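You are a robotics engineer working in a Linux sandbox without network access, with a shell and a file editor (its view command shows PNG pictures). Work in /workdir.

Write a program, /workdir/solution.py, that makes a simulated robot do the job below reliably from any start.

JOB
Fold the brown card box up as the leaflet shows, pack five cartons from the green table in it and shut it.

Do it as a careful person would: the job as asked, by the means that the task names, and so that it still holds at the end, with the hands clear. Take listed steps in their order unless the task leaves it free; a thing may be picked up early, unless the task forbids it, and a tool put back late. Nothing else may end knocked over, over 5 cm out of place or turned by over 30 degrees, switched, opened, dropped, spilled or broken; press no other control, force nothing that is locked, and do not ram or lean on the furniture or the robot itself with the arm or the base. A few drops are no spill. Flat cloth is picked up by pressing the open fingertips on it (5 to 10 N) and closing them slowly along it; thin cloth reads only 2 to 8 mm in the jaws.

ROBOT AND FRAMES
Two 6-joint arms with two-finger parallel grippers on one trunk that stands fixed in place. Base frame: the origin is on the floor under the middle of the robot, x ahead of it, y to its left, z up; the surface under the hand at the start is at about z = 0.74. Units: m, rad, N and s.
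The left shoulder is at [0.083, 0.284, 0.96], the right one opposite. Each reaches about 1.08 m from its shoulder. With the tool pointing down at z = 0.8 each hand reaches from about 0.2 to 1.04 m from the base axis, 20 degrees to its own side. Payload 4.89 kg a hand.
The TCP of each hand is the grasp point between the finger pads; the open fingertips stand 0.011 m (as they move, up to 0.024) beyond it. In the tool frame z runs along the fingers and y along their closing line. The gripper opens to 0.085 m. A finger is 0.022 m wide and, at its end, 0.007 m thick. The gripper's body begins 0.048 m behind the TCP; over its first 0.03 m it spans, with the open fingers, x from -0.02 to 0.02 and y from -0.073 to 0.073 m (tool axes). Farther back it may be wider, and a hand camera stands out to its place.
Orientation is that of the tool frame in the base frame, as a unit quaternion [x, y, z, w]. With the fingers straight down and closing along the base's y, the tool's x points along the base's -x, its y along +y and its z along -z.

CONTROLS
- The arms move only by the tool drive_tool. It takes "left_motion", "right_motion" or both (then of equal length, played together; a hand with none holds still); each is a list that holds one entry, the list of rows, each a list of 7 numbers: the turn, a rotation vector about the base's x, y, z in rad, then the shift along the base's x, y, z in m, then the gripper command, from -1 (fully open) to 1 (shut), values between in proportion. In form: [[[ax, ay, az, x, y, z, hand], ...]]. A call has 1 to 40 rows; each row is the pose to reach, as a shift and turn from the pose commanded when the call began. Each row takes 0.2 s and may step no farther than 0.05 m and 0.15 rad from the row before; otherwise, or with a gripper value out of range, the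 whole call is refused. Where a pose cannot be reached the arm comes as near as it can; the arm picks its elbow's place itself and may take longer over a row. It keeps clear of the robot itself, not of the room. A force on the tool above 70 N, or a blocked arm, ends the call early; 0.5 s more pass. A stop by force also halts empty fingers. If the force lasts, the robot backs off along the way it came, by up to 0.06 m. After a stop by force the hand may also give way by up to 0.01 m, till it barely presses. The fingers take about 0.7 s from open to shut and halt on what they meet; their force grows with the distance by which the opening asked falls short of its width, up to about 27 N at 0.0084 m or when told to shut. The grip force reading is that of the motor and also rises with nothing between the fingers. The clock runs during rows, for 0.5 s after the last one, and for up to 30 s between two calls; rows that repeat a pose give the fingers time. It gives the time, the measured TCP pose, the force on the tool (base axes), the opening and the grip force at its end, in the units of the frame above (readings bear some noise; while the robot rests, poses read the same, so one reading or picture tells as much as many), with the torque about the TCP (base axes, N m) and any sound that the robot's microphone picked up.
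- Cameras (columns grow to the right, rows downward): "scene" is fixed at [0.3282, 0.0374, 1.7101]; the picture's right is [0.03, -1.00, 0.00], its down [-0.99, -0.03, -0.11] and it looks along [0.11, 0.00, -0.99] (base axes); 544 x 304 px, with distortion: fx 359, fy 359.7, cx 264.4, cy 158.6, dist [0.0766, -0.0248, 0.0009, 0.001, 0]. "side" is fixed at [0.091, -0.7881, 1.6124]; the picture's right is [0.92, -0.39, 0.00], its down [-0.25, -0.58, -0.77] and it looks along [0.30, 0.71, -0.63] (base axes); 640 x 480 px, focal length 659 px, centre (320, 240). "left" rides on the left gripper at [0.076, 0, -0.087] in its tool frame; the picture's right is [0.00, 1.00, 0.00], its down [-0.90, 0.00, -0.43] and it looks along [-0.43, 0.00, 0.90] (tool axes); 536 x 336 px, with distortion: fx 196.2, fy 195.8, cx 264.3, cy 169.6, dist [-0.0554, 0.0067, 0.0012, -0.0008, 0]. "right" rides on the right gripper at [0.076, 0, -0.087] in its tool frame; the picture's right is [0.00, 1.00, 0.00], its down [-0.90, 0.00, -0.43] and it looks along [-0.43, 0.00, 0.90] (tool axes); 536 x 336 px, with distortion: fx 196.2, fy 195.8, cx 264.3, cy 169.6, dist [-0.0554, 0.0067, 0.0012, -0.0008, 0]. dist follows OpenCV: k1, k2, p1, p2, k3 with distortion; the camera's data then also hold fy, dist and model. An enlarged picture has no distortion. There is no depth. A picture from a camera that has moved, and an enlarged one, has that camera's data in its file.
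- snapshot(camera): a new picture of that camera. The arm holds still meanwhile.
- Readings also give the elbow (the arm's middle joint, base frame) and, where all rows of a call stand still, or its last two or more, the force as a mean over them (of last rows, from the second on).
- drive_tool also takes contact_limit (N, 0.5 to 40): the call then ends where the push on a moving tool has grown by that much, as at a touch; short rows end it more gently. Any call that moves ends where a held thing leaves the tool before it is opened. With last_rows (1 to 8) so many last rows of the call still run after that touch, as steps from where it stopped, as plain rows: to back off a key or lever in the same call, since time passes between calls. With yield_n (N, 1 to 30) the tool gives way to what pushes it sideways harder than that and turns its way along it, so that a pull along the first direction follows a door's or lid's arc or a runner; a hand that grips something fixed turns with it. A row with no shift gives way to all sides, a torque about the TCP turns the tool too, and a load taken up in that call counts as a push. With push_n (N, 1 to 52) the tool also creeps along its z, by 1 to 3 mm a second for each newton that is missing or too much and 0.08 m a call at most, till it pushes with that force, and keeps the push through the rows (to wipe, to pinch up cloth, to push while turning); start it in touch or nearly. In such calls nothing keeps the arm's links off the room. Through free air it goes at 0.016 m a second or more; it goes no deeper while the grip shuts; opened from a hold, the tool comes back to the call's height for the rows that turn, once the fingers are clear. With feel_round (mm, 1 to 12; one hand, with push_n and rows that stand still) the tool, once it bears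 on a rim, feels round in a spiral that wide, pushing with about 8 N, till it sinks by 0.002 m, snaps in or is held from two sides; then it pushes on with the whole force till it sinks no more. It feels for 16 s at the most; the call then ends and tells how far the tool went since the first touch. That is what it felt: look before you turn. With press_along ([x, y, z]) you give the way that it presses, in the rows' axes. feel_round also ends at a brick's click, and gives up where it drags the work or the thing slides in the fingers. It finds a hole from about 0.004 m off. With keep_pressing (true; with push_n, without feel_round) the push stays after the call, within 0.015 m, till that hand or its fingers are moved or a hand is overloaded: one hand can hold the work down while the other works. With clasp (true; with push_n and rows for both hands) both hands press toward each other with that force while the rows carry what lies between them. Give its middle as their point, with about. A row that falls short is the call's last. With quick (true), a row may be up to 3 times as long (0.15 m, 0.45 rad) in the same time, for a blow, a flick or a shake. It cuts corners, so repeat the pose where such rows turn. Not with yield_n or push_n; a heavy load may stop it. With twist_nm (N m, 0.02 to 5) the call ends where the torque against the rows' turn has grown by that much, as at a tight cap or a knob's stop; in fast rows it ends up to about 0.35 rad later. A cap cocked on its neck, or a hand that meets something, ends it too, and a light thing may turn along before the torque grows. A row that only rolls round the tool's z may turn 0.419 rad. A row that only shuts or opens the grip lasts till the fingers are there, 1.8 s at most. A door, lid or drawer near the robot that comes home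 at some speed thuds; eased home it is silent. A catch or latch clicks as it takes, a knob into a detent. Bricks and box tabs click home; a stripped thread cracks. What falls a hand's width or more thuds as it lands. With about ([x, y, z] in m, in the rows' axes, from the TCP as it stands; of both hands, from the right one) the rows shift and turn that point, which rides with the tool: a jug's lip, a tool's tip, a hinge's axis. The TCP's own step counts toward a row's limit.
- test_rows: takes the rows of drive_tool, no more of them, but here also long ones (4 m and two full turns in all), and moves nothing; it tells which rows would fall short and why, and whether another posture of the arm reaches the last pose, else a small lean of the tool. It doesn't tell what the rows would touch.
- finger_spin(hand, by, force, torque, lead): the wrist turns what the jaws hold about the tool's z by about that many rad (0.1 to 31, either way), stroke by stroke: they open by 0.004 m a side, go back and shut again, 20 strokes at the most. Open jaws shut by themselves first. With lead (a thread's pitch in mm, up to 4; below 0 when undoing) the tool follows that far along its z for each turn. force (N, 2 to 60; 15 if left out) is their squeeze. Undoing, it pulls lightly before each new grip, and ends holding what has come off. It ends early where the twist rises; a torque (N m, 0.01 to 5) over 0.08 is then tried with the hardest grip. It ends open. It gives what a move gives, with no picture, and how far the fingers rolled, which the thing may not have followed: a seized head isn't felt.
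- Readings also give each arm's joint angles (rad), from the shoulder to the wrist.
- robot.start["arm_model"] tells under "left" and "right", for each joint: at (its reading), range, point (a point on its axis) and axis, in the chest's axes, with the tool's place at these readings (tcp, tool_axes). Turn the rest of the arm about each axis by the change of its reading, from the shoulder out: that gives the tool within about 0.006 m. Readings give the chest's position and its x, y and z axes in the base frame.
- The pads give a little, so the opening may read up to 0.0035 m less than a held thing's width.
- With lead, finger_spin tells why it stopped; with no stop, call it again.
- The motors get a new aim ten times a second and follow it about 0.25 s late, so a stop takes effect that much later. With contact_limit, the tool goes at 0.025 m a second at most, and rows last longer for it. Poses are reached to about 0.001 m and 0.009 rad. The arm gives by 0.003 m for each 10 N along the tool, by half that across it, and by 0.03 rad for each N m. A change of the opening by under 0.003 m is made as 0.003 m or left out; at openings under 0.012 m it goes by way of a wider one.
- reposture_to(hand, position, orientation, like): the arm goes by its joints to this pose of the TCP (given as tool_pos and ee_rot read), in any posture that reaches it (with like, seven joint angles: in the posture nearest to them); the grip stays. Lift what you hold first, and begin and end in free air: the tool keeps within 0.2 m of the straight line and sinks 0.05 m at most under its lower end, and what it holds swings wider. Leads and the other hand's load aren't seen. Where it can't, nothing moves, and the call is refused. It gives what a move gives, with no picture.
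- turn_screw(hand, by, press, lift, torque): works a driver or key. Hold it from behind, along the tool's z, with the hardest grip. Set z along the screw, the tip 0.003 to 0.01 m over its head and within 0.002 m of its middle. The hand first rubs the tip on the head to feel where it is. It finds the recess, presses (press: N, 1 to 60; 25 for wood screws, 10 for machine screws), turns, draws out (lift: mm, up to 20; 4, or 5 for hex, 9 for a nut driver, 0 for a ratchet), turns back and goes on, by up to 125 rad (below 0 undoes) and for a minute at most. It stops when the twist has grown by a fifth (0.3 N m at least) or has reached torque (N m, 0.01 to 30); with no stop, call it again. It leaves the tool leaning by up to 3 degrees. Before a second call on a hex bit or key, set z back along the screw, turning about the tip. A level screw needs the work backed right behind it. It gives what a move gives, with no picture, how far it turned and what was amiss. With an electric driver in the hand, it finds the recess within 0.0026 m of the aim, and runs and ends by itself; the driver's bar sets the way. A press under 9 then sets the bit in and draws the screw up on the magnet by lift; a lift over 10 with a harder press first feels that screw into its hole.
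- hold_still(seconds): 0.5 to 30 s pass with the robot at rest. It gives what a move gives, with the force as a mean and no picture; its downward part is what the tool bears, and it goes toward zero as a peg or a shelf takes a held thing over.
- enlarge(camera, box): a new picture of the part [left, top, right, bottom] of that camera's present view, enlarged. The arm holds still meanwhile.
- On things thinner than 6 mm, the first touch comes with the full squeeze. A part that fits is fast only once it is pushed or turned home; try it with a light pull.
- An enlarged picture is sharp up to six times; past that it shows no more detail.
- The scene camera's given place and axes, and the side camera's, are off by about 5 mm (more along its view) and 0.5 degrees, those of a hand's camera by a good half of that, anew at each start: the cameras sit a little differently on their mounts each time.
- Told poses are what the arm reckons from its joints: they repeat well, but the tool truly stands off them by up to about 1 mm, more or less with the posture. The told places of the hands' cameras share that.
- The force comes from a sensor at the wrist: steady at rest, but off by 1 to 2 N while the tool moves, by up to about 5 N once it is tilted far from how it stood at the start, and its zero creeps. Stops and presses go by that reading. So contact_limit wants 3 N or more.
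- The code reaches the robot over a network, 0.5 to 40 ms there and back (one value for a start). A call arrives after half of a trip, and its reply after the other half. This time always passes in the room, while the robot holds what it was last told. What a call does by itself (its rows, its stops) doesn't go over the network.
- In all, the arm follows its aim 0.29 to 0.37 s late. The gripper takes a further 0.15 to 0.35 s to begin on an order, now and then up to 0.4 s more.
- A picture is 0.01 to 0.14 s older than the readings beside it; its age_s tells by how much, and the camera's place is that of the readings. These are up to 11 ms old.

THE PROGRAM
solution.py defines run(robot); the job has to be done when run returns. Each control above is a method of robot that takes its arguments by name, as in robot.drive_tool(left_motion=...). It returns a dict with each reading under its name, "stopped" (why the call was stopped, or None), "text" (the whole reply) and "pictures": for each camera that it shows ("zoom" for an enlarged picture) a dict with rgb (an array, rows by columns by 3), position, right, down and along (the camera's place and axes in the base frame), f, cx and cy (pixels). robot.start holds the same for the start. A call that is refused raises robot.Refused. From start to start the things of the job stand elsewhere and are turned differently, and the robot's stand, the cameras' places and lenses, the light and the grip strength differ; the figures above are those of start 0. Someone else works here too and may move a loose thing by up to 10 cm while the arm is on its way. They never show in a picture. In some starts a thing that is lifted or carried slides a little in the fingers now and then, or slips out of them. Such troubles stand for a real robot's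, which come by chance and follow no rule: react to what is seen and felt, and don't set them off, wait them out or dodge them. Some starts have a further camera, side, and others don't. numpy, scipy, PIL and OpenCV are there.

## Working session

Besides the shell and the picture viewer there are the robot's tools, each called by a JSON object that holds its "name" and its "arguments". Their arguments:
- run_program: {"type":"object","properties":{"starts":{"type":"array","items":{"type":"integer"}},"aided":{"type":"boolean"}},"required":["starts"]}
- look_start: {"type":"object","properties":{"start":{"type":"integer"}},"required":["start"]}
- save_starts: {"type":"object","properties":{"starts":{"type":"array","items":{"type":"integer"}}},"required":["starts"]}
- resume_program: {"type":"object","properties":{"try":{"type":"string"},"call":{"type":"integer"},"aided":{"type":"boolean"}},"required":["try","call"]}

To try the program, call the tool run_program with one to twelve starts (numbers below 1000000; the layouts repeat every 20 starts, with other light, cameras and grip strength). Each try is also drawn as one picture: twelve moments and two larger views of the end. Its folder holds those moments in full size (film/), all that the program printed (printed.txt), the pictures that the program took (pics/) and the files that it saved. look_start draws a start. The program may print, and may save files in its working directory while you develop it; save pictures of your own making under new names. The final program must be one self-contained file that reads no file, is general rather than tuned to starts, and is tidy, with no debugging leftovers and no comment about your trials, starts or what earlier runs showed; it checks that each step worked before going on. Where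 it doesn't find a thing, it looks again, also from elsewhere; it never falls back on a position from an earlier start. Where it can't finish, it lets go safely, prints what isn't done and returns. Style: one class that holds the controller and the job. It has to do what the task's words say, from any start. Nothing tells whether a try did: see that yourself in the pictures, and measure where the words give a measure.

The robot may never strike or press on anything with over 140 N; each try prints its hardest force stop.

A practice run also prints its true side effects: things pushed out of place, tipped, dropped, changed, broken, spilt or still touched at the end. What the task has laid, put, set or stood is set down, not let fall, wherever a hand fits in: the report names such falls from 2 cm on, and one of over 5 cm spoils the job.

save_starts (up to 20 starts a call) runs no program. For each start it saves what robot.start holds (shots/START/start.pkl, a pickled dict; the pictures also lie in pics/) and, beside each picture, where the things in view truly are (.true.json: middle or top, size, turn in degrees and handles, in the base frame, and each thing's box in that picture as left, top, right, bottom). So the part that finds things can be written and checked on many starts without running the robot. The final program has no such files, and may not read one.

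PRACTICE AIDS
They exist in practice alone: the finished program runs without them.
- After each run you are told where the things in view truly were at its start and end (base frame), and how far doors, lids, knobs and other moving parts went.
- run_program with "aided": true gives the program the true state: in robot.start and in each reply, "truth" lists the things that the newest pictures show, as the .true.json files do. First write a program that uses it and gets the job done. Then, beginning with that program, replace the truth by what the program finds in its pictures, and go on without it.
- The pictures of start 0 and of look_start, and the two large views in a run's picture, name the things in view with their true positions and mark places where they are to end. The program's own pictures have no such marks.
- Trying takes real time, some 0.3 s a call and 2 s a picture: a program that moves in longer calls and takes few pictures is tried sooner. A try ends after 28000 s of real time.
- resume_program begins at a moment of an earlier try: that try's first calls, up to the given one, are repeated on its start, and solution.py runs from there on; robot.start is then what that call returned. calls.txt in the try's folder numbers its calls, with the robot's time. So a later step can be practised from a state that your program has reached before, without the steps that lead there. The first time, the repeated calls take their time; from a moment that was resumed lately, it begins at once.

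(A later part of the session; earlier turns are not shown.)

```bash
        self.descend({hand: beside})
        shift = self.catch_edge(hand, rotation, -54.6 * V, -V, 94)
        self.go({hand: [on_edge(0, 10), on_edge(0)]}, step=3)
        self.go({hand: [on_edge(wall) for wall in (1, 2, 3, 4, 6, 8, 10, 12, 14, *range(17, 45, 3), *range(48, 82, 4))]})
        self.rest(3)
        self.fold['front'] = 44
        self.go({hand: [on_edge(wall) for wall in (70, 55, 40, 30)]})

    def roll_front_over(self, hand):
        """Push the front wall upright and its top over the ears, and the inner wall down inside."""
        position, rotation, _ = self.on_inner_wall(40, 8)
        outside = (position - self.way(45 * V), rotation, 0.)
        self.hover({hand: outside}, 100)
        self.descend({hand: outside})
        self.go({hand: [self.on_inner_wall(wall, 0.2 * wall) for wall in np.linspace(40, 90, 11)]}, step=10)
        stages = np.array([(90, 18, 28, 20), (91, 72, 30, 20), (82, 80, 28, 20), (70, 90, 27, 20), (70, 120, 30, 14),
                           (80, 128, 37, 8), (88, 140, 38, 2)])
        for first, last in zip(stages, stages[1:]):
            self.go({hand: [self.on_inner_wall(*stage) for stage in np.linspace(first, last, 9)[1:]]})
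            if np.linalg.norm(self.force(hand)) > 50:
                raise Failed('the inner wall jams on the ears')
        self.press_home(hand)

    def press_home(self, hand):
        """Push the inner wall's lower edge to the slots, then press the wall's top till the tabs click in."""
        rotation = self.tool(-V, -V, -4)
        self.go({other(hand): self.shifted(other(hand), -4 * UP)}, step=2)
        self.go({hand: [self.at((0, -13, 14), rotation), self.at((0, -13, 4), rotation)]}, step=3)
        self.go({hand: [self.at((0, v, z), rotation) for v, z in ((-20, 4), (-28, 5), (-36, 6), (-45, 6))]}, step=1.5, wait=1)
        self.go({hand: self.shifted(hand, 15 * V)}, step=5)
        rotation = self.tool(-V, -V, 5)
        self.go({hand: [self.shifted(hand, 55 * UP), self.at((0, -51, 60), rotation)]}, step=15)
        self.go({hand: self.at((0, -51, 36), rotation)}, step=2, wait=2)
        self.go({hand: self.shifted(hand, 26 * UP)}, step=4)

    def fold_front(self):
        hand, holder = self.hand_on(-V), self.hand_on(V)
        self.approach({holder: self.at((0, 40, 16), self.tool(V, V, 35)), hand: self.at((100, -15, 80), self.tool(-V, -V, 15))})
        self.press(holder, 22)
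        self.springy |= {'front', 'top', 'inner'}
        self.square_sides(hand)
        if self.fold.get('front', 0) < 20:
            self.raise_front(hand)
        self.heard = ''
        self.roll_front_over(hand)
        self.release(holder)
        self.fold.update(front=89.4, top=85, inner=94)

    # ------------------------------------------------------------------ the lid

    def fold_lid_panel(self, name):
        hand = self.hand_on(V)
        if name == 'flap':
            self.fold_panel(name, hand, self.at((0, 110, 14), self.tool(-V, -V, 30)), 0, 37.5, 116, 5)
        else:
            self.fold_panel(name, hand, self.at((-35 * name[1], 112, 14), self.tool(-V, -V, 28)), 163, 36.8, 165, 8)

    @staticmethod
    def lid_point(wall, bend, along, flap=0., down=0.):
        """A point on the outer face of the lid, or so far down the flap, and that face's normal."""
        def toward(angle):
            return V * cosd(angle) + UP * sind(angle)

        normal = toward(wall + bend + flap - 90)
        return (54.5 * V + MID * (UP + normal) + 45.1 * toward(wall) + along * toward(wall + bend)
                + down * toward(wall + bend + flap)), normal

    def over_rim(self):
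        return self.at((0, -46, 58), self.tool(-V, -V, 25))

    def raise_back(self):
        """Take the flap between the fingers and lift the lid and the back wall by it."""
        def on_flap(wall, opening=0., short=0.):
            bend, flap = min(0.6 * wall, 9), rest - min(wall / 3, 15)
            point, normal = self.lid_point(wall, bend, 98.9, flap, 20 + short)
            return self.at(point - MID * normal, self.leaning(hand, V, 90 - wall - bend - flap), opening)

        hand, holder, rest = self.hand_on(V), self.hand_on(-V), self.fold['flap']
        self.approach({holder: self.over_rim(), hand: on_flap(0, 34, 24)})
        self.press(holder, 18)
        self.springy |= {'back', 'lid'}
        self.go({hand: on_flap(0, 34, 3)}, step=8)
        self.go({hand: on_flap(0)}, wait=1.2)
        self.go({hand: [on_flap(wall) for wall in range(2, 56, 3)]})
        self.rest(5)
        self.fold.update(back=23, lid=0, flap=60)
        self.go({hand: [on_flap(wall) for wall in range(50, 28, -4)]})
        self.go({hand: self.shifted(hand, 0 * UP, 40)}, wait=1.2)
        self.go({hand: on_flap(28, 40, 60)}, step=15)
        self.release(holder)

    def roll_lid_over(self, hand):
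        """Push the back wall upright and tip the lid until its wings are inside the box."""
        def behind_corner(wall):
            shaft, across = V * sind(35) + UP * cosd(35), V * cosd(35) - UP * sind(35)
            return self.at(self.lid_point(wall, 5 + wall / 20, 98.9)[0] - 22 * shaft + 12.8 * across, rotation)

        def on_lid(wall, bend, along, opening):
            return self.touching(*self.lid_point(wall, bend, along), rotation, opening, -V)

        rotation, rest = self.leaning(hand, V, 35), int(self.fold['back']) - 4
        self.approach({other(hand): self.over_rim(), hand: (behind_corner(rest)[0] + self.way(20 * V), rotation, 0.)}, 150)
        self.press(other(hand), 18)
        self.go({hand: [behind_corner(wall) for wall in range(rest, 70, 4)]})
        self.go({hand: [on_lid(*stage, 0) for stage in np.linspace((72, 9, 74), (85, 10, 66), 6)]})
        self.go({hand: [on_lid(85, 10, 66, opening) for opening in np.linspace(0, 68, 12)]}, wait=0.6)
        self.go({hand: [on_lid(92, bend, 66, 68) for bend in np.linspace(12, 47, 17)]})
        self.release(other(hand))
        self.go({other(hand): self.shifted(other(hand), (0, -45, 10))})
        self.go({hand: [on_lid(91, 54, 64, 68), self.astride(hand, 30), self.astride(hand, 28)]}, step=3)

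    def astride(self, hand, ajar):
        """One open finger on the lid, which stands ajar, and the other behind the back wall."""
        heel, toe = np.array([0, 55.9, 36]), self.lid_point(90, 90 - ajar, 62)[0]
        lean = np.degrees(np.arctan2(toe[2] - heel[2], heel[1] - toe[1]))
        return self.at(toe, self.leaning(hand, V, lean), 68, -V)

    def shut_lid(self):
        """Bring the lid down with one hand while the other steers the flap in behind the front wall."""
        def on_flap(ajar, flap):
            down = np.interp(flap - ajar, [20, 75], [24, 27])
            return self.touching(*self.lid_point(90, 90 - ajar, 98.9, flap, down), rotation)

        hand, helper = self.hand_on(V), self.hand_on(-V)
        self.roll_lid_over(hand)
        rotation = self.tool(-V, -V, 15)
        self.go({helper: [self.at((0, -95, 100), rotation), on_flap(33, 45), on_flap(28, 55)]}, step=15)
        self.go({helper: [on_flap(28, flap) for flap in np.linspace(55, 110, 15)]}, wait=0.6)
        stages = np.linspace((28, 110), (19, 107), 10)
        self.go({helper: [on_flap(*stage) for stage in stages], hand: [self.astride(hand, ajar) for ajar, _ in stages]})
        self.go({helper: [self.shifted(helper, (0, -12, 2)), self.shifted(helper, (0, -12, 40)),
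                          self.at((0, -30, 92), rotation)]}, step=15)
        self.go({helper: self.at((0, -30, 70), rotation)}, step=4)
        self.go({hand: self.shifted(hand, (0, 30, 60))})
        self.go({helper: self.at((0, -28, 48), rotation)}, step=3)
        self.rest(5)
        self.fold.update(back=88, lid=93, flap=86)
        self.go({helper: self.shifted(helper, 40 * UP)}, step=5)

E
cat > parts/p5_job.py <<'E'
    # ------------------------------------------------------------------ cartons

    def carton_pose(self, hand, place, height, opening):
        """The pose across a carton's middle, with the fingertips at a height over the table."""
        return min((self.upright((*place[:2], place[2] + turn), height, opening) for turn in (0, np.pi)),
                   key=lambda pose: self.wrist_roll(hand, pose))

    def pick_carton(self, place, height):
        """Look at a carton from close by and take it; gives the hand."""
        hand = 'left' if place[1] > 0 else 'right'
        self.hover({hand: self.carton_pose(hand, place, 70, 46), other(hand): self.lookout(other(hand))}, height)
        self.go({hand: self.carton_pose(hand, place, 70, 46)})
        score, place = self.match_carton(self.view(hand), place, 18, 14, 1)
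        if score < 0.55:
            raise Failed('the carton has moved')
        self.descend({hand: self.carton_pose(hand, place, 10, 46)})
        self.go({hand: self.carton_pose(hand, place, 10, 21)}, wait=1)
        if not 21.8 < self.opening(hand) < 25.5:
            raise Failed('the fingers missed the carton')
        self.carrier = hand
        return hand

    def let_go(self, hand, opening):
        self.carrier = None
        self.go({hand: self.shifted(hand, 0 * UP, opening)}, wait=0.8)
        self.go({hand: self.shifted(hand, 60 * UP)}, step=15)

    def room_needed(self, places):
        """A grid on the table, and each cell's distance from the blank as it lies at any of these places."""
        grid = self.level_grid((560, 0), (440, 880), 4)
        solids = [self.placed(solid, place) for place in places for solid in self.box_plates({})]
        return grid, self.distance_from(solids, grid)

    def clear_away(self, places):
        """Lay aside the cartons that are in the way of the box at any of these places."""
        grid, room = self.room_needed(places)
        x, y = grid[..., 0], grid[..., 1]
        depth = cv2.erode(np.float32(self.back_limit)[None], np.ones((1, 61), np.uint8))
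        spots = ((room > 100) & (x > self.front_edge + 80) & (x < depth - 110) & (y > self.ends[0] + 80)
                 & (y < self.ends[1] - 80) & (abs(np.hypot(x - 60, abs(y) - 420) - 540) < 220))
        for i, place in sorted(enumerate(self.cartons), key=lambda item: -abs(item[1][1])):
            if room[self.cover([self.placed(CARTON_SOLID, place)], grid) > 0].min(initial=999) > 50:
                continue
            others = [self.placed(CARTON_SOLID, known) for known in self.cartons if known is not place]
            free = spots & (y * place[1] > 0) & (self.distance_from(others, grid) > 60)
            if not free.any():
                raise Failed('there is no room to lay a carton aside')
            spot = np.r_[min(grid[free][:, :2], key=lambda cell: np.linalg.norm(cell - place[:2])), 0]
            hand = self.pick_carton(place, 110)
            self.hover({hand: self.carton_pose(hand, spot, 40, 21)}, 40)
            self.descend({hand: self.carton_pose(hand, spot, 10.3, 21)})
            self.let_go(hand, 40)
            self.cartons[i] = spot

    def pack_carton(self, place, slot):
        """Set a carton across the box, clear of its neighbour, and slide it to its place in the row."""
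        def over(a, height):
            return self.carton_pose(hand, (*self.placed(np.array([a, 4, 0]), self.place)[:2], self.place[2] + np.pi / 2), height, 21)

        hand = self.pick_carton(place, 135)
        self.hover({hand: over(slot[0], 40)}, 125 if hand == self.hand_on(V) else 66)
        self.track([self.view(hand)])
        self.descend({hand: over(slot[0], 14.5)})
        self.go({hand: [over(slot[1], 14.5), over(slot[1], 13)]}, step=4)
        self.let_go(hand, 26)
        self.packed.append(slot)

    def pack(self):
        for slot in SLOTS:
            if slot not in self.packed:
                if not self.cartons:
                    raise Failed('no more cartons are to be seen')
                self.pack_carton(self.cartons.pop(), slot)

    # ------------------------------------------------------------------ the place to work at

    def choose_work_place(self):
        """The box is folded with its lid toward one arm and its front toward the other, midway on the table."""
        back = self.back_limit[abs(self.table_y) < 280].min()
        side = 1 if self.way(V)[1] > 0 else -1
        self.work_place = np.array([min(max(500, self.front_edge + 180), back - 215), -40 * side, (1 - side) * np.pi / 2])

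    def drag_path(self):
        """The box's places on its way to the work place, clear of what stands behind it."""
        start = np.array([*self.placed(42 * V, self.place)[:2], self.place[2]])
        end = np.array([*self.placed(42 * V, self.work_place)[:2], start[2] + wrap(self.work_place[2] - start[2])])
        corners, path = np.vstack(self.box_plates({})), []
        for t in np.linspace(0, 1, 17):
            middle = start + (end - start) * t
            place = np.r_[self.placed(-42 * V, middle)[:2], middle[2]]
            x, y = self.placed(corners, place).T[:2]
            place[0] -= min(max(0, (x + 25 - np.interp(y, self.table_y, self.back_limit)).max()), 400 * t)
            path.append(place)
        return path

    def drag_box(self):
        """Take the box by a side wall and slide it to the work place."""
        def roll(grip):
            hand, k, rotation = grip
            return max(self.wrist_roll(hand, self.carried(self.at(96.5 * k * A, rotation), self.place, place)) for place in path)

        path = self.drag_path()
        hand, k, rotation = min([(self.hand_on(k * A), k, self.tool(j * V)) for k in (1, -1) for j in (1, -1)], key=roll)
        self.hover({other(hand): self.lookout(other(hand))}, 135)
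        self.approach({hand: self.at((97 * k, 0, 24), rotation, 24)}, 135)
        self.go({hand: self.at((96.5 * k, 0, 24), rotation)}, wait=1)
        path, grip = self.drag_path(), self.goal[hand]
        self.go({hand: [self.carried(grip, self.place, place) for place in path]}, step=20)
        self.place = path[-1]
        self.go({hand: self.shifted(hand, 0 * UP, 20)}, wait=0.8)
        self.go({hand: self.shifted(hand, 60 * UP)}, step=20)

    def arrange(self):
        """Find everything anew, make room, and bring the box to the work place once it can be taken by a wall."""
        views = self.find_box()
        self.find_cartons(views)
        if self.work_place is None:
            self.map_table(views)
            self.choose_work_place()
        if 'back' not in self.fold:
            self.clear_away(self.drag_path())
        offset = self.place - self.work_place
        if self.sides_up and (np.linalg.norm(offset[:2]) > 25 or abs(wrap(offset[2])) > 0.15):
            self.drag_box()

    # ------------------------------------------------------------------ the job

    def attempt(self, step, tries=4):
        """Do a step, which checks itself; after a failure find everything anew and do it again."""
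        for count in range(tries):
            try:
                if count:
                    self.retreat()
                    if self.work_place is not None:
                        self.arrange()
                return step()
            except Failed as failure:
                self.carrier = None
                reason = failure
        raise reason

    def outside(self, names, low, high):
        return [name for name in names if not low <= self.fold.get(name, 0) <= high]

    def sides(self):
        names = [('side', k) for k in (1, -1)]
        for name in self.outside(names, 80, 100):
            self.fold_side(name)
        self.measure(self.overhead(0), {name: (0, 100) for name in names})
        if self.outside(names, 80, 100):
            raise Failed('a side wall does not stay up')
        self.sides_up = True

    def ears(self):
        names = [('ear', k, j) for k in (1, -1) for j in (1, -1)]
        self.fold_ears(self.outside(names, 60, 110))
        self.measure(self.overhead(0), {name: (-40, 90) for name in names})
        if self.outside(names, 60, 110):
            raise Failed('an ear does not stay in')

    def front(self):
        self.fold_front()
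        self.measure(self.overhead(0), {'front': (0, 90)})
        if 'click' not in self.heard or self.fold['front'] < 80:
            raise Failed('the tabs have not clicked into their slots')
        self.fold.update({name: 89.5 for name in PANELS if name[0] in ('side', 'ear') or name == 'front'})
        self.springy.clear()

    def lid_panels(self):
        wings = [('wing', k) for k in (1, -1)]
        for name in self.outside(wings, 88, 115) + self.outside(['flap'], 52, 85):
            self.fold_lid_panel(name)
        self.measure(self.overhead(150), {name: (0, 120) for name in wings + ['flap']})
        if self.outside(wings, 88, 115) + self.outside(['flap'], 52, 85):
            raise Failed('a wing or the flap does not stay folded')

    def back(self):
        self.raise_back()
        self.measure(self.overhead(60), {'back': (0, 50)})
        if self.fold['back'] < 12:
            raise Failed('the back wall does not stay raised')

    def shut(self):
        self.shut_lid()
        self.overhead(0)

    def run(self):
        self.sides_up = False
        steps = [('find the box', lambda: self.map_table(self.find_box())), ('calibrate the cameras', self.calibrate),
                 ('make room', self.arrange), ('fold the side walls up', self.sides),
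                 ('bring the box between the arms', self.arrange), ('fold the ears in', self.ears),
                 ('lock the front wall', self.front), ('fold the wings and the flap', self.lid_panels),
                 ('raise the back wall', self.back), ('pack five cartons', self.pack), ('shut the lid', self.shut)]
        for i, (_, step) in enumerate(steps):
            try:
                self.attempt(step)
            except Failed as failure:
                print(f'Stopped: {failure}. Not done:', '; '.join(name for name, _ in steps[i:]))
                self.retreat()
                break
        else:
            print('The box is folded, packed and shut.')
        self.hover({hand: self.lookout(hand) for hand in HANDS}, 150)


def run(robot):
    BoxPacker(robot).run()
E
python3 - <<'E'
s=open('parts/p2_vision.py').read()
i=s.index('    def plan_view'); j=s.index('    # ------------------------------------------------------------------ models')
s=s[:i]+'''    def level_grid(self, middle, half, cell, height=0.):
        x, y = (np.arange(-h, h + cell / 2, cell) + m for m, h in zip(middle, half))
        return np.stack(np.meshgrid(x, y, [self.table + height], indexing='ij'), -1)[:, :, 0]

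    def plan_view(self, view, middle, half, cell, height=0.):
        """The picture laid onto a level grid: the grid's points and their colours."""
        grid = self.level_grid(middle, half, cell, height)
        return grid, self.sample(view, self.project(view, grid))

    @staticmethod
    def cover(solids, grid):
        """The cells of a level grid that lie under convex solids."""
        mask = np.zeros(grid.shape[:2], np.uint8)
        for solid in solids:
            corners = (solid - grid[0, 0])[:, 1::-1] / (grid[1, 0, 0] - grid[0, 0, 0])
            cv2.fillConvexPoly(mask, cv2.convexHull(np.round(corners * 16).astype(np.int32)), 1, shift=4)
        return mask

    def distance_from(self, solids, grid):
        return cv2.distanceTransform(1 - self.cover(solids, grid), cv2.DIST_L2, 5) * (grid[1, 0, 0] - grid[0, 0, 0])

    def shadow(self, view, solids, grid):
        """The cells of a level grid that convex solids hide from a camera."""
        position = self.eye(view)[0]
        rays = [solid - position for solid in solids]
        return self.cover([position + ray * (grid[0, 0, 2] - position[2]) / np.minimum(ray[:, 2:], -5) for ray in rays], grid)

'''+s[j:]
s=s.replace("def match(self, view, grid, votes, solids, place, yaws, half, height=0.):","def match(self, view, grid, votes, solids, place, yaws, half):")
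s=s.replace("patch = self.plan_view(view, place[:2], (half, half), cell)[0]","patch = self.level_grid(place[:2], (half, half), cell, grid[0, 0, 2] - self.table)")
s=s.replace("for solid in solids], patch, height)","for solid in solids], patch)").replace("place, yaws, 64, 12)","place, yaws, 64)").replace("place)], grid, 12)","place)], grid)")
s=s.replace("greens, fronts = [], []","greens = []").replace("green, brown, red = self.colours(cv2.GaussianBlur(rgb, (0, 0), 0.8))","green = self.colours(cv2.GaussianBlur(rgb, (0, 0), 0.8))[0]")
open('parts/p2_vision.py','w').write(s)
s=open('parts/p0_head.py').read()
s=s.replace("# Outline of the shut","# Where along the box each carton is set down, with room for the fingers, and where it is then slid to.\nSLOTS = ((-62, -62), (-24, -24), (14.5, 0), (38.5, 23.5), (62, 62))\n# Outline of the shut")
open('parts/p0_head.py','w').write(s)
E
cat > dev.py <<'E'


# ======================= development only =======================
import pickle, sys, os, time
_f = open('log.txt', 'w')
def log(*a): _f.write(' '.join(map(str, a))+'\n'); _f.flush()
def fm(v, n=1): return '['+' '.join(f'{x:.{n}f}' for x in v)+']'
def short(k): return {'lid': 'lid', 'lid flap': 'flap'}.get(k, ''.join(w[0] for w in k.split()))
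class Spy:
    def __init__(s, robot): s.r = robot; s.n = 0; s.truth = None; s.start = robot.start; s.Refused = robot.Refused
    def __getattr__(s, k):
        def f(**kw):
            s.n += 1; r = getattr(s.r, k)(**kw)
            if r.get('pictures') and r.get('truth') is not None: s.truth = r['truth']
            return r
        return f
class Dev(BoxPacker):
    verbose = True; film = ()
    def __init__(s, robot):
        super().__init__(Spy(robot)); s.nv = 0; s.side = robot.start['pictures'].get('side')
    def box_truth(s):
        F = {t['name'][15:]: t for t in s.robot.truth or [] if t['name'].startswith('brown')}
        if '' not in F: return None, F
        b = F['']; yaw = np.radians(b['yaw']); c = np.array(b['centre'][:2])*1e3
        P = {'': (0, 0), 'inside': (0, 1.7), 'left side': (-96.5, 0), 'right side': (96.5, 0), 'front wall': (0, -54.6), 'back wall': (0, 54.5)}
        if 'back' not in s.fold and 'back' not in s.springy:
            P.update({'lid': (0, 99.6), 'lid flap': (0, 198.5), 'left lid wing': (-92.2, 149.3), 'right lid wing': (92.2, 149.3)})
        pts = [(P[k], np.array(t.get('pivot', t.get('centre', t.get('top')))[:2])*1e3) for k, t in F.items() if k in P]
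        m = np.array([complex(*a) for a, _ in pts]); o = np.array([complex(*b) for _, b in pts])
        yaw = np.angle(((m-m.mean()).conj()*(o-o.mean())).sum()+1e4*np.exp(1j*yaw)); c = (o-m*np.exp(1j*yaw)).mean()
        return np.array([c.real, c.imag, yaw]), F
    def err(s, place=None):
        T, F = s.box_truth(); place = s.place if place is None else place
        if T is None: return 'no truth'
        e = yawed(-T[2]).apply([*(place-T)[:2], 0])
        return f'err {fm(e[:2])} {np.degrees(wrap(place[2]-T[2])):.2f} tilt {F[""].get("tilt")} '+' '.join(f"{short(k)}={t['now']:.0f}" for k, t in sorted(F.items()) if 'now' in t and abs(t['now']) > 1.5)
    def state(s): return {k: v for k, v in s.__dict__.items() if k in ('mount', 'cast', 'table', 'front_edge', 'ends', 'table_y', 'back_limit', 'work_place', 'place', 'fold', 'springy', 'cartons', 'packed', 'sides_up', 'goal')}
    def view(s, camera, picture=None):
        picture = picture or s.robot.snapshot(camera=camera)['pictures'][camera]
        s.nv += 1; pickle.dump(dict(camera=camera, picture=picture, truth=s.robot.truth, true_place=s.box_truth()[0], state=s.state(), call=s.robot.n, by=[sys._getframe(i).f_code.co_name for i in range(1, 6)]), open(f'v{s.nv:03d}.pkl', 'wb'))
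        return super().view(camera, picture)
    def fit_box(s, views, place, calibrate=(), reaches=(12, 6, 3)):
        t = time.process_time(); p, share = super().fit_box(views, place, calibrate, reaches)
        log(f'   fit v{s.nv}', [v['camera'][0] for v in views], f'share {share:.2f} moved {np.linalg.norm((p-place)[:2]):.1f}', s.err(p), f'({time.process_time()-t:.1f}s)')
        if calibrate: log('   mounts', *[fm(m[:3])+fm(np.degrees(m[3:]), 2) for m in s.mount.values()], 'table', round(s.table, 2))
        return p, share
    def measure(s, view, ranges):
        super().measure(view, ranges); log('   measure', {k: float(s.fold[k]) for k in ranges}, s.err())
    def match_carton(s, view, place, reach, turn, cell, *a):
        score, p = super().match_carton(view, place, reach, turn, cell, *a)
        T = [t for t in s.robot.truth or [] if t['name'] == 'carton']
        if cell == 1:
            o = ''
            if T:
                t = min(T, key=lambda t: np.linalg.norm(np.array(t['centre'][:2])*1e3-p[:2]))
                o = 'err '+fm(yawed(-p[2]).apply([*(p[:2]-np.array(t['centre'][:2])*1e3), 0])[:2])+f" {np.degrees(wrap(p[2]-np.radians(t['yaw']), np.pi)):.0f} z {t['centre'][2]} tilt {t.get('tilt')}"
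            log(f'   carton v{s.nv} score {score:.2f} at', fm(p[:2], 0), 'moved', fm((p-place)[:2]), o)
        return score, p
    def find_cartons(s, views):
        super().find_cartons(views); log('   cartons', *[fm(c[:2], 0) for c in s.cartons], 'edge', s.front_edge, 'work', s.work_place)
    def drive(s, rows, **kw):
        super().drive(rows, **kw); r = s.reply
        names = [sys._getframe(i).f_code.co_name for i in range(2, 5)]
        plain = names[0] in ('hover', 'descend', 'release')
        o = f"#{s.robot.n} t={r['time_s']:.0f} {names[0]}:{sys._getframe(2).f_lineno}"+('<'+names[1] if plain else ''); show = not plain and s.verbose
        for h in HANDS:
            p, R = s.measured(h); F = s.force(h)
            if h in rows:
                tip = yawed(-s.place[2]).apply(p+R.apply(UP)*tip_reach(s.opening(h))-[*s.place[:2], s.table]); e = yawed(-s.place[2]).apply(p-s.goal[h][0])
                o += f" |{h[0]} {fm(tip, 0)}"+(f" e{fm(e)}" if abs(e).max() > 1.3 else '')+f" F{fm(F, 0)} w{s.opening(h):.1f}"
                show |= plain and (np.linalg.norm(F) > 4 or abs(e).max() > 2)
            elif np.linalg.norm(F) > 3: o += f" |{h[0]} F{fm(F, 0)}"
        if r['stopped']: o += ' STOP '+str(r['stopped'])[:330]; show = True
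        extra = [l for l in r['text'].split('\n') if l and not l.startswith(('time_s', 'left_', 'right_', 'left joints', 'right joints', 'chest', 'stopped', 'stops so'))]
        if extra: o += ' TXT '+' / '.join(extra)[:330]; show = True
        if show: log(o)
        if names[0] in s.film: s.peek()
    def peek(s, pt=(0, 0, 40), half=160):
        if s.side is None:
            try: s.side = s.robot.snapshot(camera='side')['pictures']['side']
            except s.robot.Refused: s.side = dict(s.robot.snapshot(camera='scene')['pictures']['scene'], scene=1)
        p = s.side; q = s.placed(np.array(pt, float), s.place)/1e3-p['position']; d = q@p['along']
        x = p['cx']+p['f']*(q@p['right'])/d; y = p['cy']+p['f']*(q@p['down'])/d
        h, w = p['rgb'].shape[:2]; a = p['f']*half/1e3/d; b = a*h/w
        s.robot.enlarge(camera='scene' if 'scene' in p else 'side', box=[int(max(0, x-a)), int(max(0, y-b)), int(min(w, x+a)), int(min(h, y+b))]); log('      peek', s.err())
    def attempt(s, step, tries=4):
        log(f'== {step.__name__} at call {s.robot.n}'); pickle.dump(s.state(), open(f'state_{step.__name__}_{s.robot.n}.pkl', 'wb'))
        return super().attempt(step, tries)
_init = Failed.__init__
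def _log_failure(self, *a): _init(self, *a); log('!! FAILED', *a)
Failed.__init__ = _log_failure
def run(robot): Dev(robot).run()
E
cat > mk2.sh <<'E'
#!/bin/bash
cat parts/p*.py "$@" > solution.py && python3 -m py_compile solution.py
E
chmod +x mk2.sh; ./mk2.sh dev.py; python3 -m pyflakes solution.py 2>&1 | head; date
```

```text
python3.13: No module named pyflakes
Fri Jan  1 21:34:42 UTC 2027
```

{"name": "run_program", "arguments": {"starts": [14,2], "aided": true}}

```text
start 14: the program ran to its end; ended at 705 s after 305 calls; force stops 0; side effects: none; picture: runs/035_start14/film.png
truly, at the start (base frame, m): brown card box middle [0.545, -0.071, 0.741], turned -86.0 degrees; carton middle [0.485, 0.217, 0.751], turned -31.0 degrees; brown card box inside top [0.546, -0.071, 0.743], turned -86.0 degrees; carton middle [0.656, 0.24, 0.751], turned -30.0 degrees; carton middle [0.602, -0.372, 0.751], turned -33.0 degrees; carton middle [0.624, -0.258, 0.751], turned 27.0 degrees; carton middle [0.653, 0.136, 0.751], turned -16.0 degrees; brown card box left side middle [0.537, 0.047, 0.741], turned to 0.0 degrees (shut 90.0, open 0.0); brown card box left back ear middle [0.613, 0.052, 0.741], turned to 0.0 degrees (shut 90.0, open 0.0); brown card box left front ear middle [0.457, 0.042, 0.741], turned to -0.0 degrees (shut 90.0, open 0.0); brown card box left lid wing middle [0.689, 0.046, 0.741], turned to 0.0 degrees (shut 90.0, open 0.0); brown card box back wall middle [0.622, -0.066, 0.741], turned to -0.0 degrees (shut 90.0, open 0.0); brown card box front wall middle [0.467, -0.076, 0.741], turned to -0.0 degrees (shut 90.0, open 0.0); brown card box right back ear middle [0.629, -0.185, 0.741], turned to 0.0 degrees (shut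 90.0, open 0.0); brown card box wall top middle [0.442, -0.078, 0.741], turned to -0.0 degrees (shut 90.0, open 0.0); brown card box right lid wing middle [0.703, -0.169, 0.741], turned to 0.0 degrees (shut 90.0, open 0.0)
truly, at the end (base frame, m): brown card box middle [0.544, -0.039, 0.742], turned 0.0 degrees; carton middle [0.652, -0.304, 0.751], turned 0.0 degrees; brown card box inside top [0.544, -0.037, 0.743], turned 0.0 degrees; carton middle [0.671, 0.28, 0.751], turned 0.0 degrees; carton middle [0.46, 0.296, 0.751], turned 0.0 degrees; carton middle [0.775, 0.268, 0.751], turned 0.0 degrees; carton middle [0.602, -0.372, 0.751], turned -33.0 degrees; brown card box lid flap middle [0.544, 0.167, 0.758], turned to 65.8 degrees (shut 90.0, open 0.0); brown card box left lid wing middle [0.453, 0.113, 0.758], turned to 95.1 degrees (shut 90.0, open 0.0); brown card box left front ear middle [0.475, -0.09, 0.764], turned to 89.6 degrees (shut 90.0, open 0.0); brown card box wall top middle [0.543, -0.091, 0.787], turned to 85.6 degrees (shut 90.0, open 0.0); brown card box lid middle [0.544, 0.11, 0.742], turned to 0.1 degrees (shut 90.0, open 0.0); brown card box front wall middle [0.543, -0.094, 0.764], turned to 89.4 degrees (shut 90.0, open 0.0); brown card box inner wall middle [0.543, -0.087, 0.765], turned to 93.5 degrees (shut 90.0, open 0.0)
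truly, parts that move: brown card box left side turns from 90 (shut) to 0 (open) degrees: 0 at the start, 0 to 149.9 on the way, 89.3 at the end; brown card box left back ear turns from 90 (shut) to 0 (open) degrees: 0 at the start, -41.9 to 150.9 on the way, 88.4 at the end; brown card box left front ear turns from 90 (shut) to 0 (open) degrees: -0 at the start, -42 to 134.2 on the way, 89.6 at the end; brown card box left lid wing turns from 90 (shut) to 0 (open) degrees: 0 at the start, 0 to 160 on the way, 95.1 at the end; brown card box back wall turns from 90 (shut) to 0 (open) degrees: -0 at the start, -0.1 to 0.6 on the way, -0.1 at the end; brown card box front wall turns from 90 (shut) to 0 (open) degrees: -0 at the start, -0 to 93.9 on the way, 89.4 at the end; brown card box right back ear turns from 90 (shut) to 0 (open) degrees: 0 at the start, -43.3 to 148.7 on the way, 87.9 at the end; brown card box wall top turns from 90 (shut) to 0 (open) degrees: -0 at the start, -0 to 91.5 on the way, 85.6 at the end
Stopped: the box has moved. Not done: fold the wings and the flap; raise the back wall; pack five cartons; shut the lid

start 2: the program ran to its end; ended at 433 s after 201 calls; force stops 0; side effects: none; picture: runs/035_start2/film.png
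truly, at the start (base frame, m): brown card box middle [0.58, 0.091, 0.741], turned 101.0 degrees; carton middle [0.584, 0.361, 0.751], turned -22.0 degrees; brown card box inside top [0.579, 0.091, 0.743], turned 101.0 degrees; carton middle [0.645, 0.285, 0.751], turned -10.0 degrees; carton middle [0.461, 0.254, 0.751], turned 3.0 degrees; carton middle [0.53, -0.158, 0.751], turned 41.0 degrees; carton middle [0.516, -0.242, 0.751], turned 20.0 degrees; brown card box left back ear middle [0.527, -0.04, 0.741], turned to 0.0 degrees (shut 90.0, open 0.0); brown card box left side middle [0.603, -0.026, 0.741], turned to 0.0 degrees (shut 90.0, open 0.0); brown card box left lid wing middle [0.452, -0.043, 0.741], turned to 0.0 degrees (shut 90.0, open 0.0); brown card box left front ear middle [0.681, -0.01, 0.741], turned to -0.0 degrees (shut 90.0, open 0.0); brown card box back wall middle [0.504, 0.077, 0.741], turned to -0.0 degrees (shut 90.0, open 0.0); brown card box right front ear middle [0.636, 0.223, 0.741], turned to -0.0 degrees (shut 90.0, open 0.0); brown card box lid middle [0.434, 0.063, 0.741], turned to -0.0 degrees (shut 90.0, open 0.0); brown card box right side middle [0.558, 0.208, 0.741], turned to 0.0 degrees (shut 90.0, open 0.0); brown card box front wall middle [0.656, 0.106, 0.741], turned to -0.0 degrees (shut 90.0, open 0.0)
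truly, at the end (base frame, m): brown card box middle [0.501, 0.038, 0.742], turned -180.0 degrees; carton middle [0.636, 0.424, 0.751], turned 0.0 degrees; brown card box inside top [0.501, 0.037, 0.743], turned -180.0 degrees; carton middle [0.44, 0.32, 0.751], turned 0.0 degrees; carton middle [0.516, -0.3, 0.751], turned 0.0 degrees; carton middle [0.62, -0.289, 0.751], turned 0.0 degrees; carton middle [0.584, 0.361, 0.751], turned -22.0 degrees; brown card box lid flap middle [0.502, -0.178, 0.742], turned to 0.0 degrees (shut 90.0, open 0.0); brown card box inner wall middle [0.501, 0.167, 0.742], turned to -0.0 degrees (shut 90.0, open 0.0); brown card box wall top middle [0.501, 0.142, 0.742], turned to 0.4 degrees (shut 90.0, open 0.0); brown card box right lid wing middle [0.394, -0.114, 0.742], turned to 0.1 degrees (shut 90.0, open 0.0); brown card box right front ear middle [0.43, 0.095, 0.767], turned to 79.2 degrees (shut 90.0, open 0.0); brown card box front wall middle [0.501, 0.116, 0.742], turned to 0.0 degrees (shut 90.0, open 0.0); brown card box lid middle [0.502, -0.111, 0.742], turned to 0.2 degrees (shut 90.0, open 0.0); brown card box left front ear middle [0.573, 0.096, 0.768], turned to 76.9 degrees (shut 90.0, open 0.0)
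truly, parts that move: brown card box left back ear turns from 90 (shut) to 0 (open) degrees: 0 at the start, -35.9 to 150.5 on the way, 88.7 at the end; brown card box left side turns from 90 (shut) to 0 (open) degrees: 0 at the start, 0 to 148.4 on the way, 82 at the end; brown card box left lid wing turns from 90 (shut) to 0 (open) degrees: 0 at the start, 0 to 0 on the way, 0 at the end; brown card box left front ear turns from 90 (shut) to 0 (open) degrees: -0 at the start, -36 to 131.2 on the way, 76.9 at the end; brown card box back wall turns from 90 (shut) to 0 (open) degrees: -0 at the start, -0.1 to -0 on the way, -0 at the end; brown card box right front ear turns from 90 (shut) to 0 (open) degrees: -0 at the start, -34 to 135 on the way, 79.2 at the end; brown card box lid turns from 90 (shut) to 0 (open) degrees: -0 at the start, -0 to 0.2 on the way, 0.2 at the end; brown card box right side turns from 90 (shut) to 0 (open) degrees: 0 at the start, 0 to 148 on the way, 83.4 at the end
Stopped: the box has moved. Not done: lock the front wall; fold the wings and the flap; raise the back wall; pack five cartons; shut the lid
```

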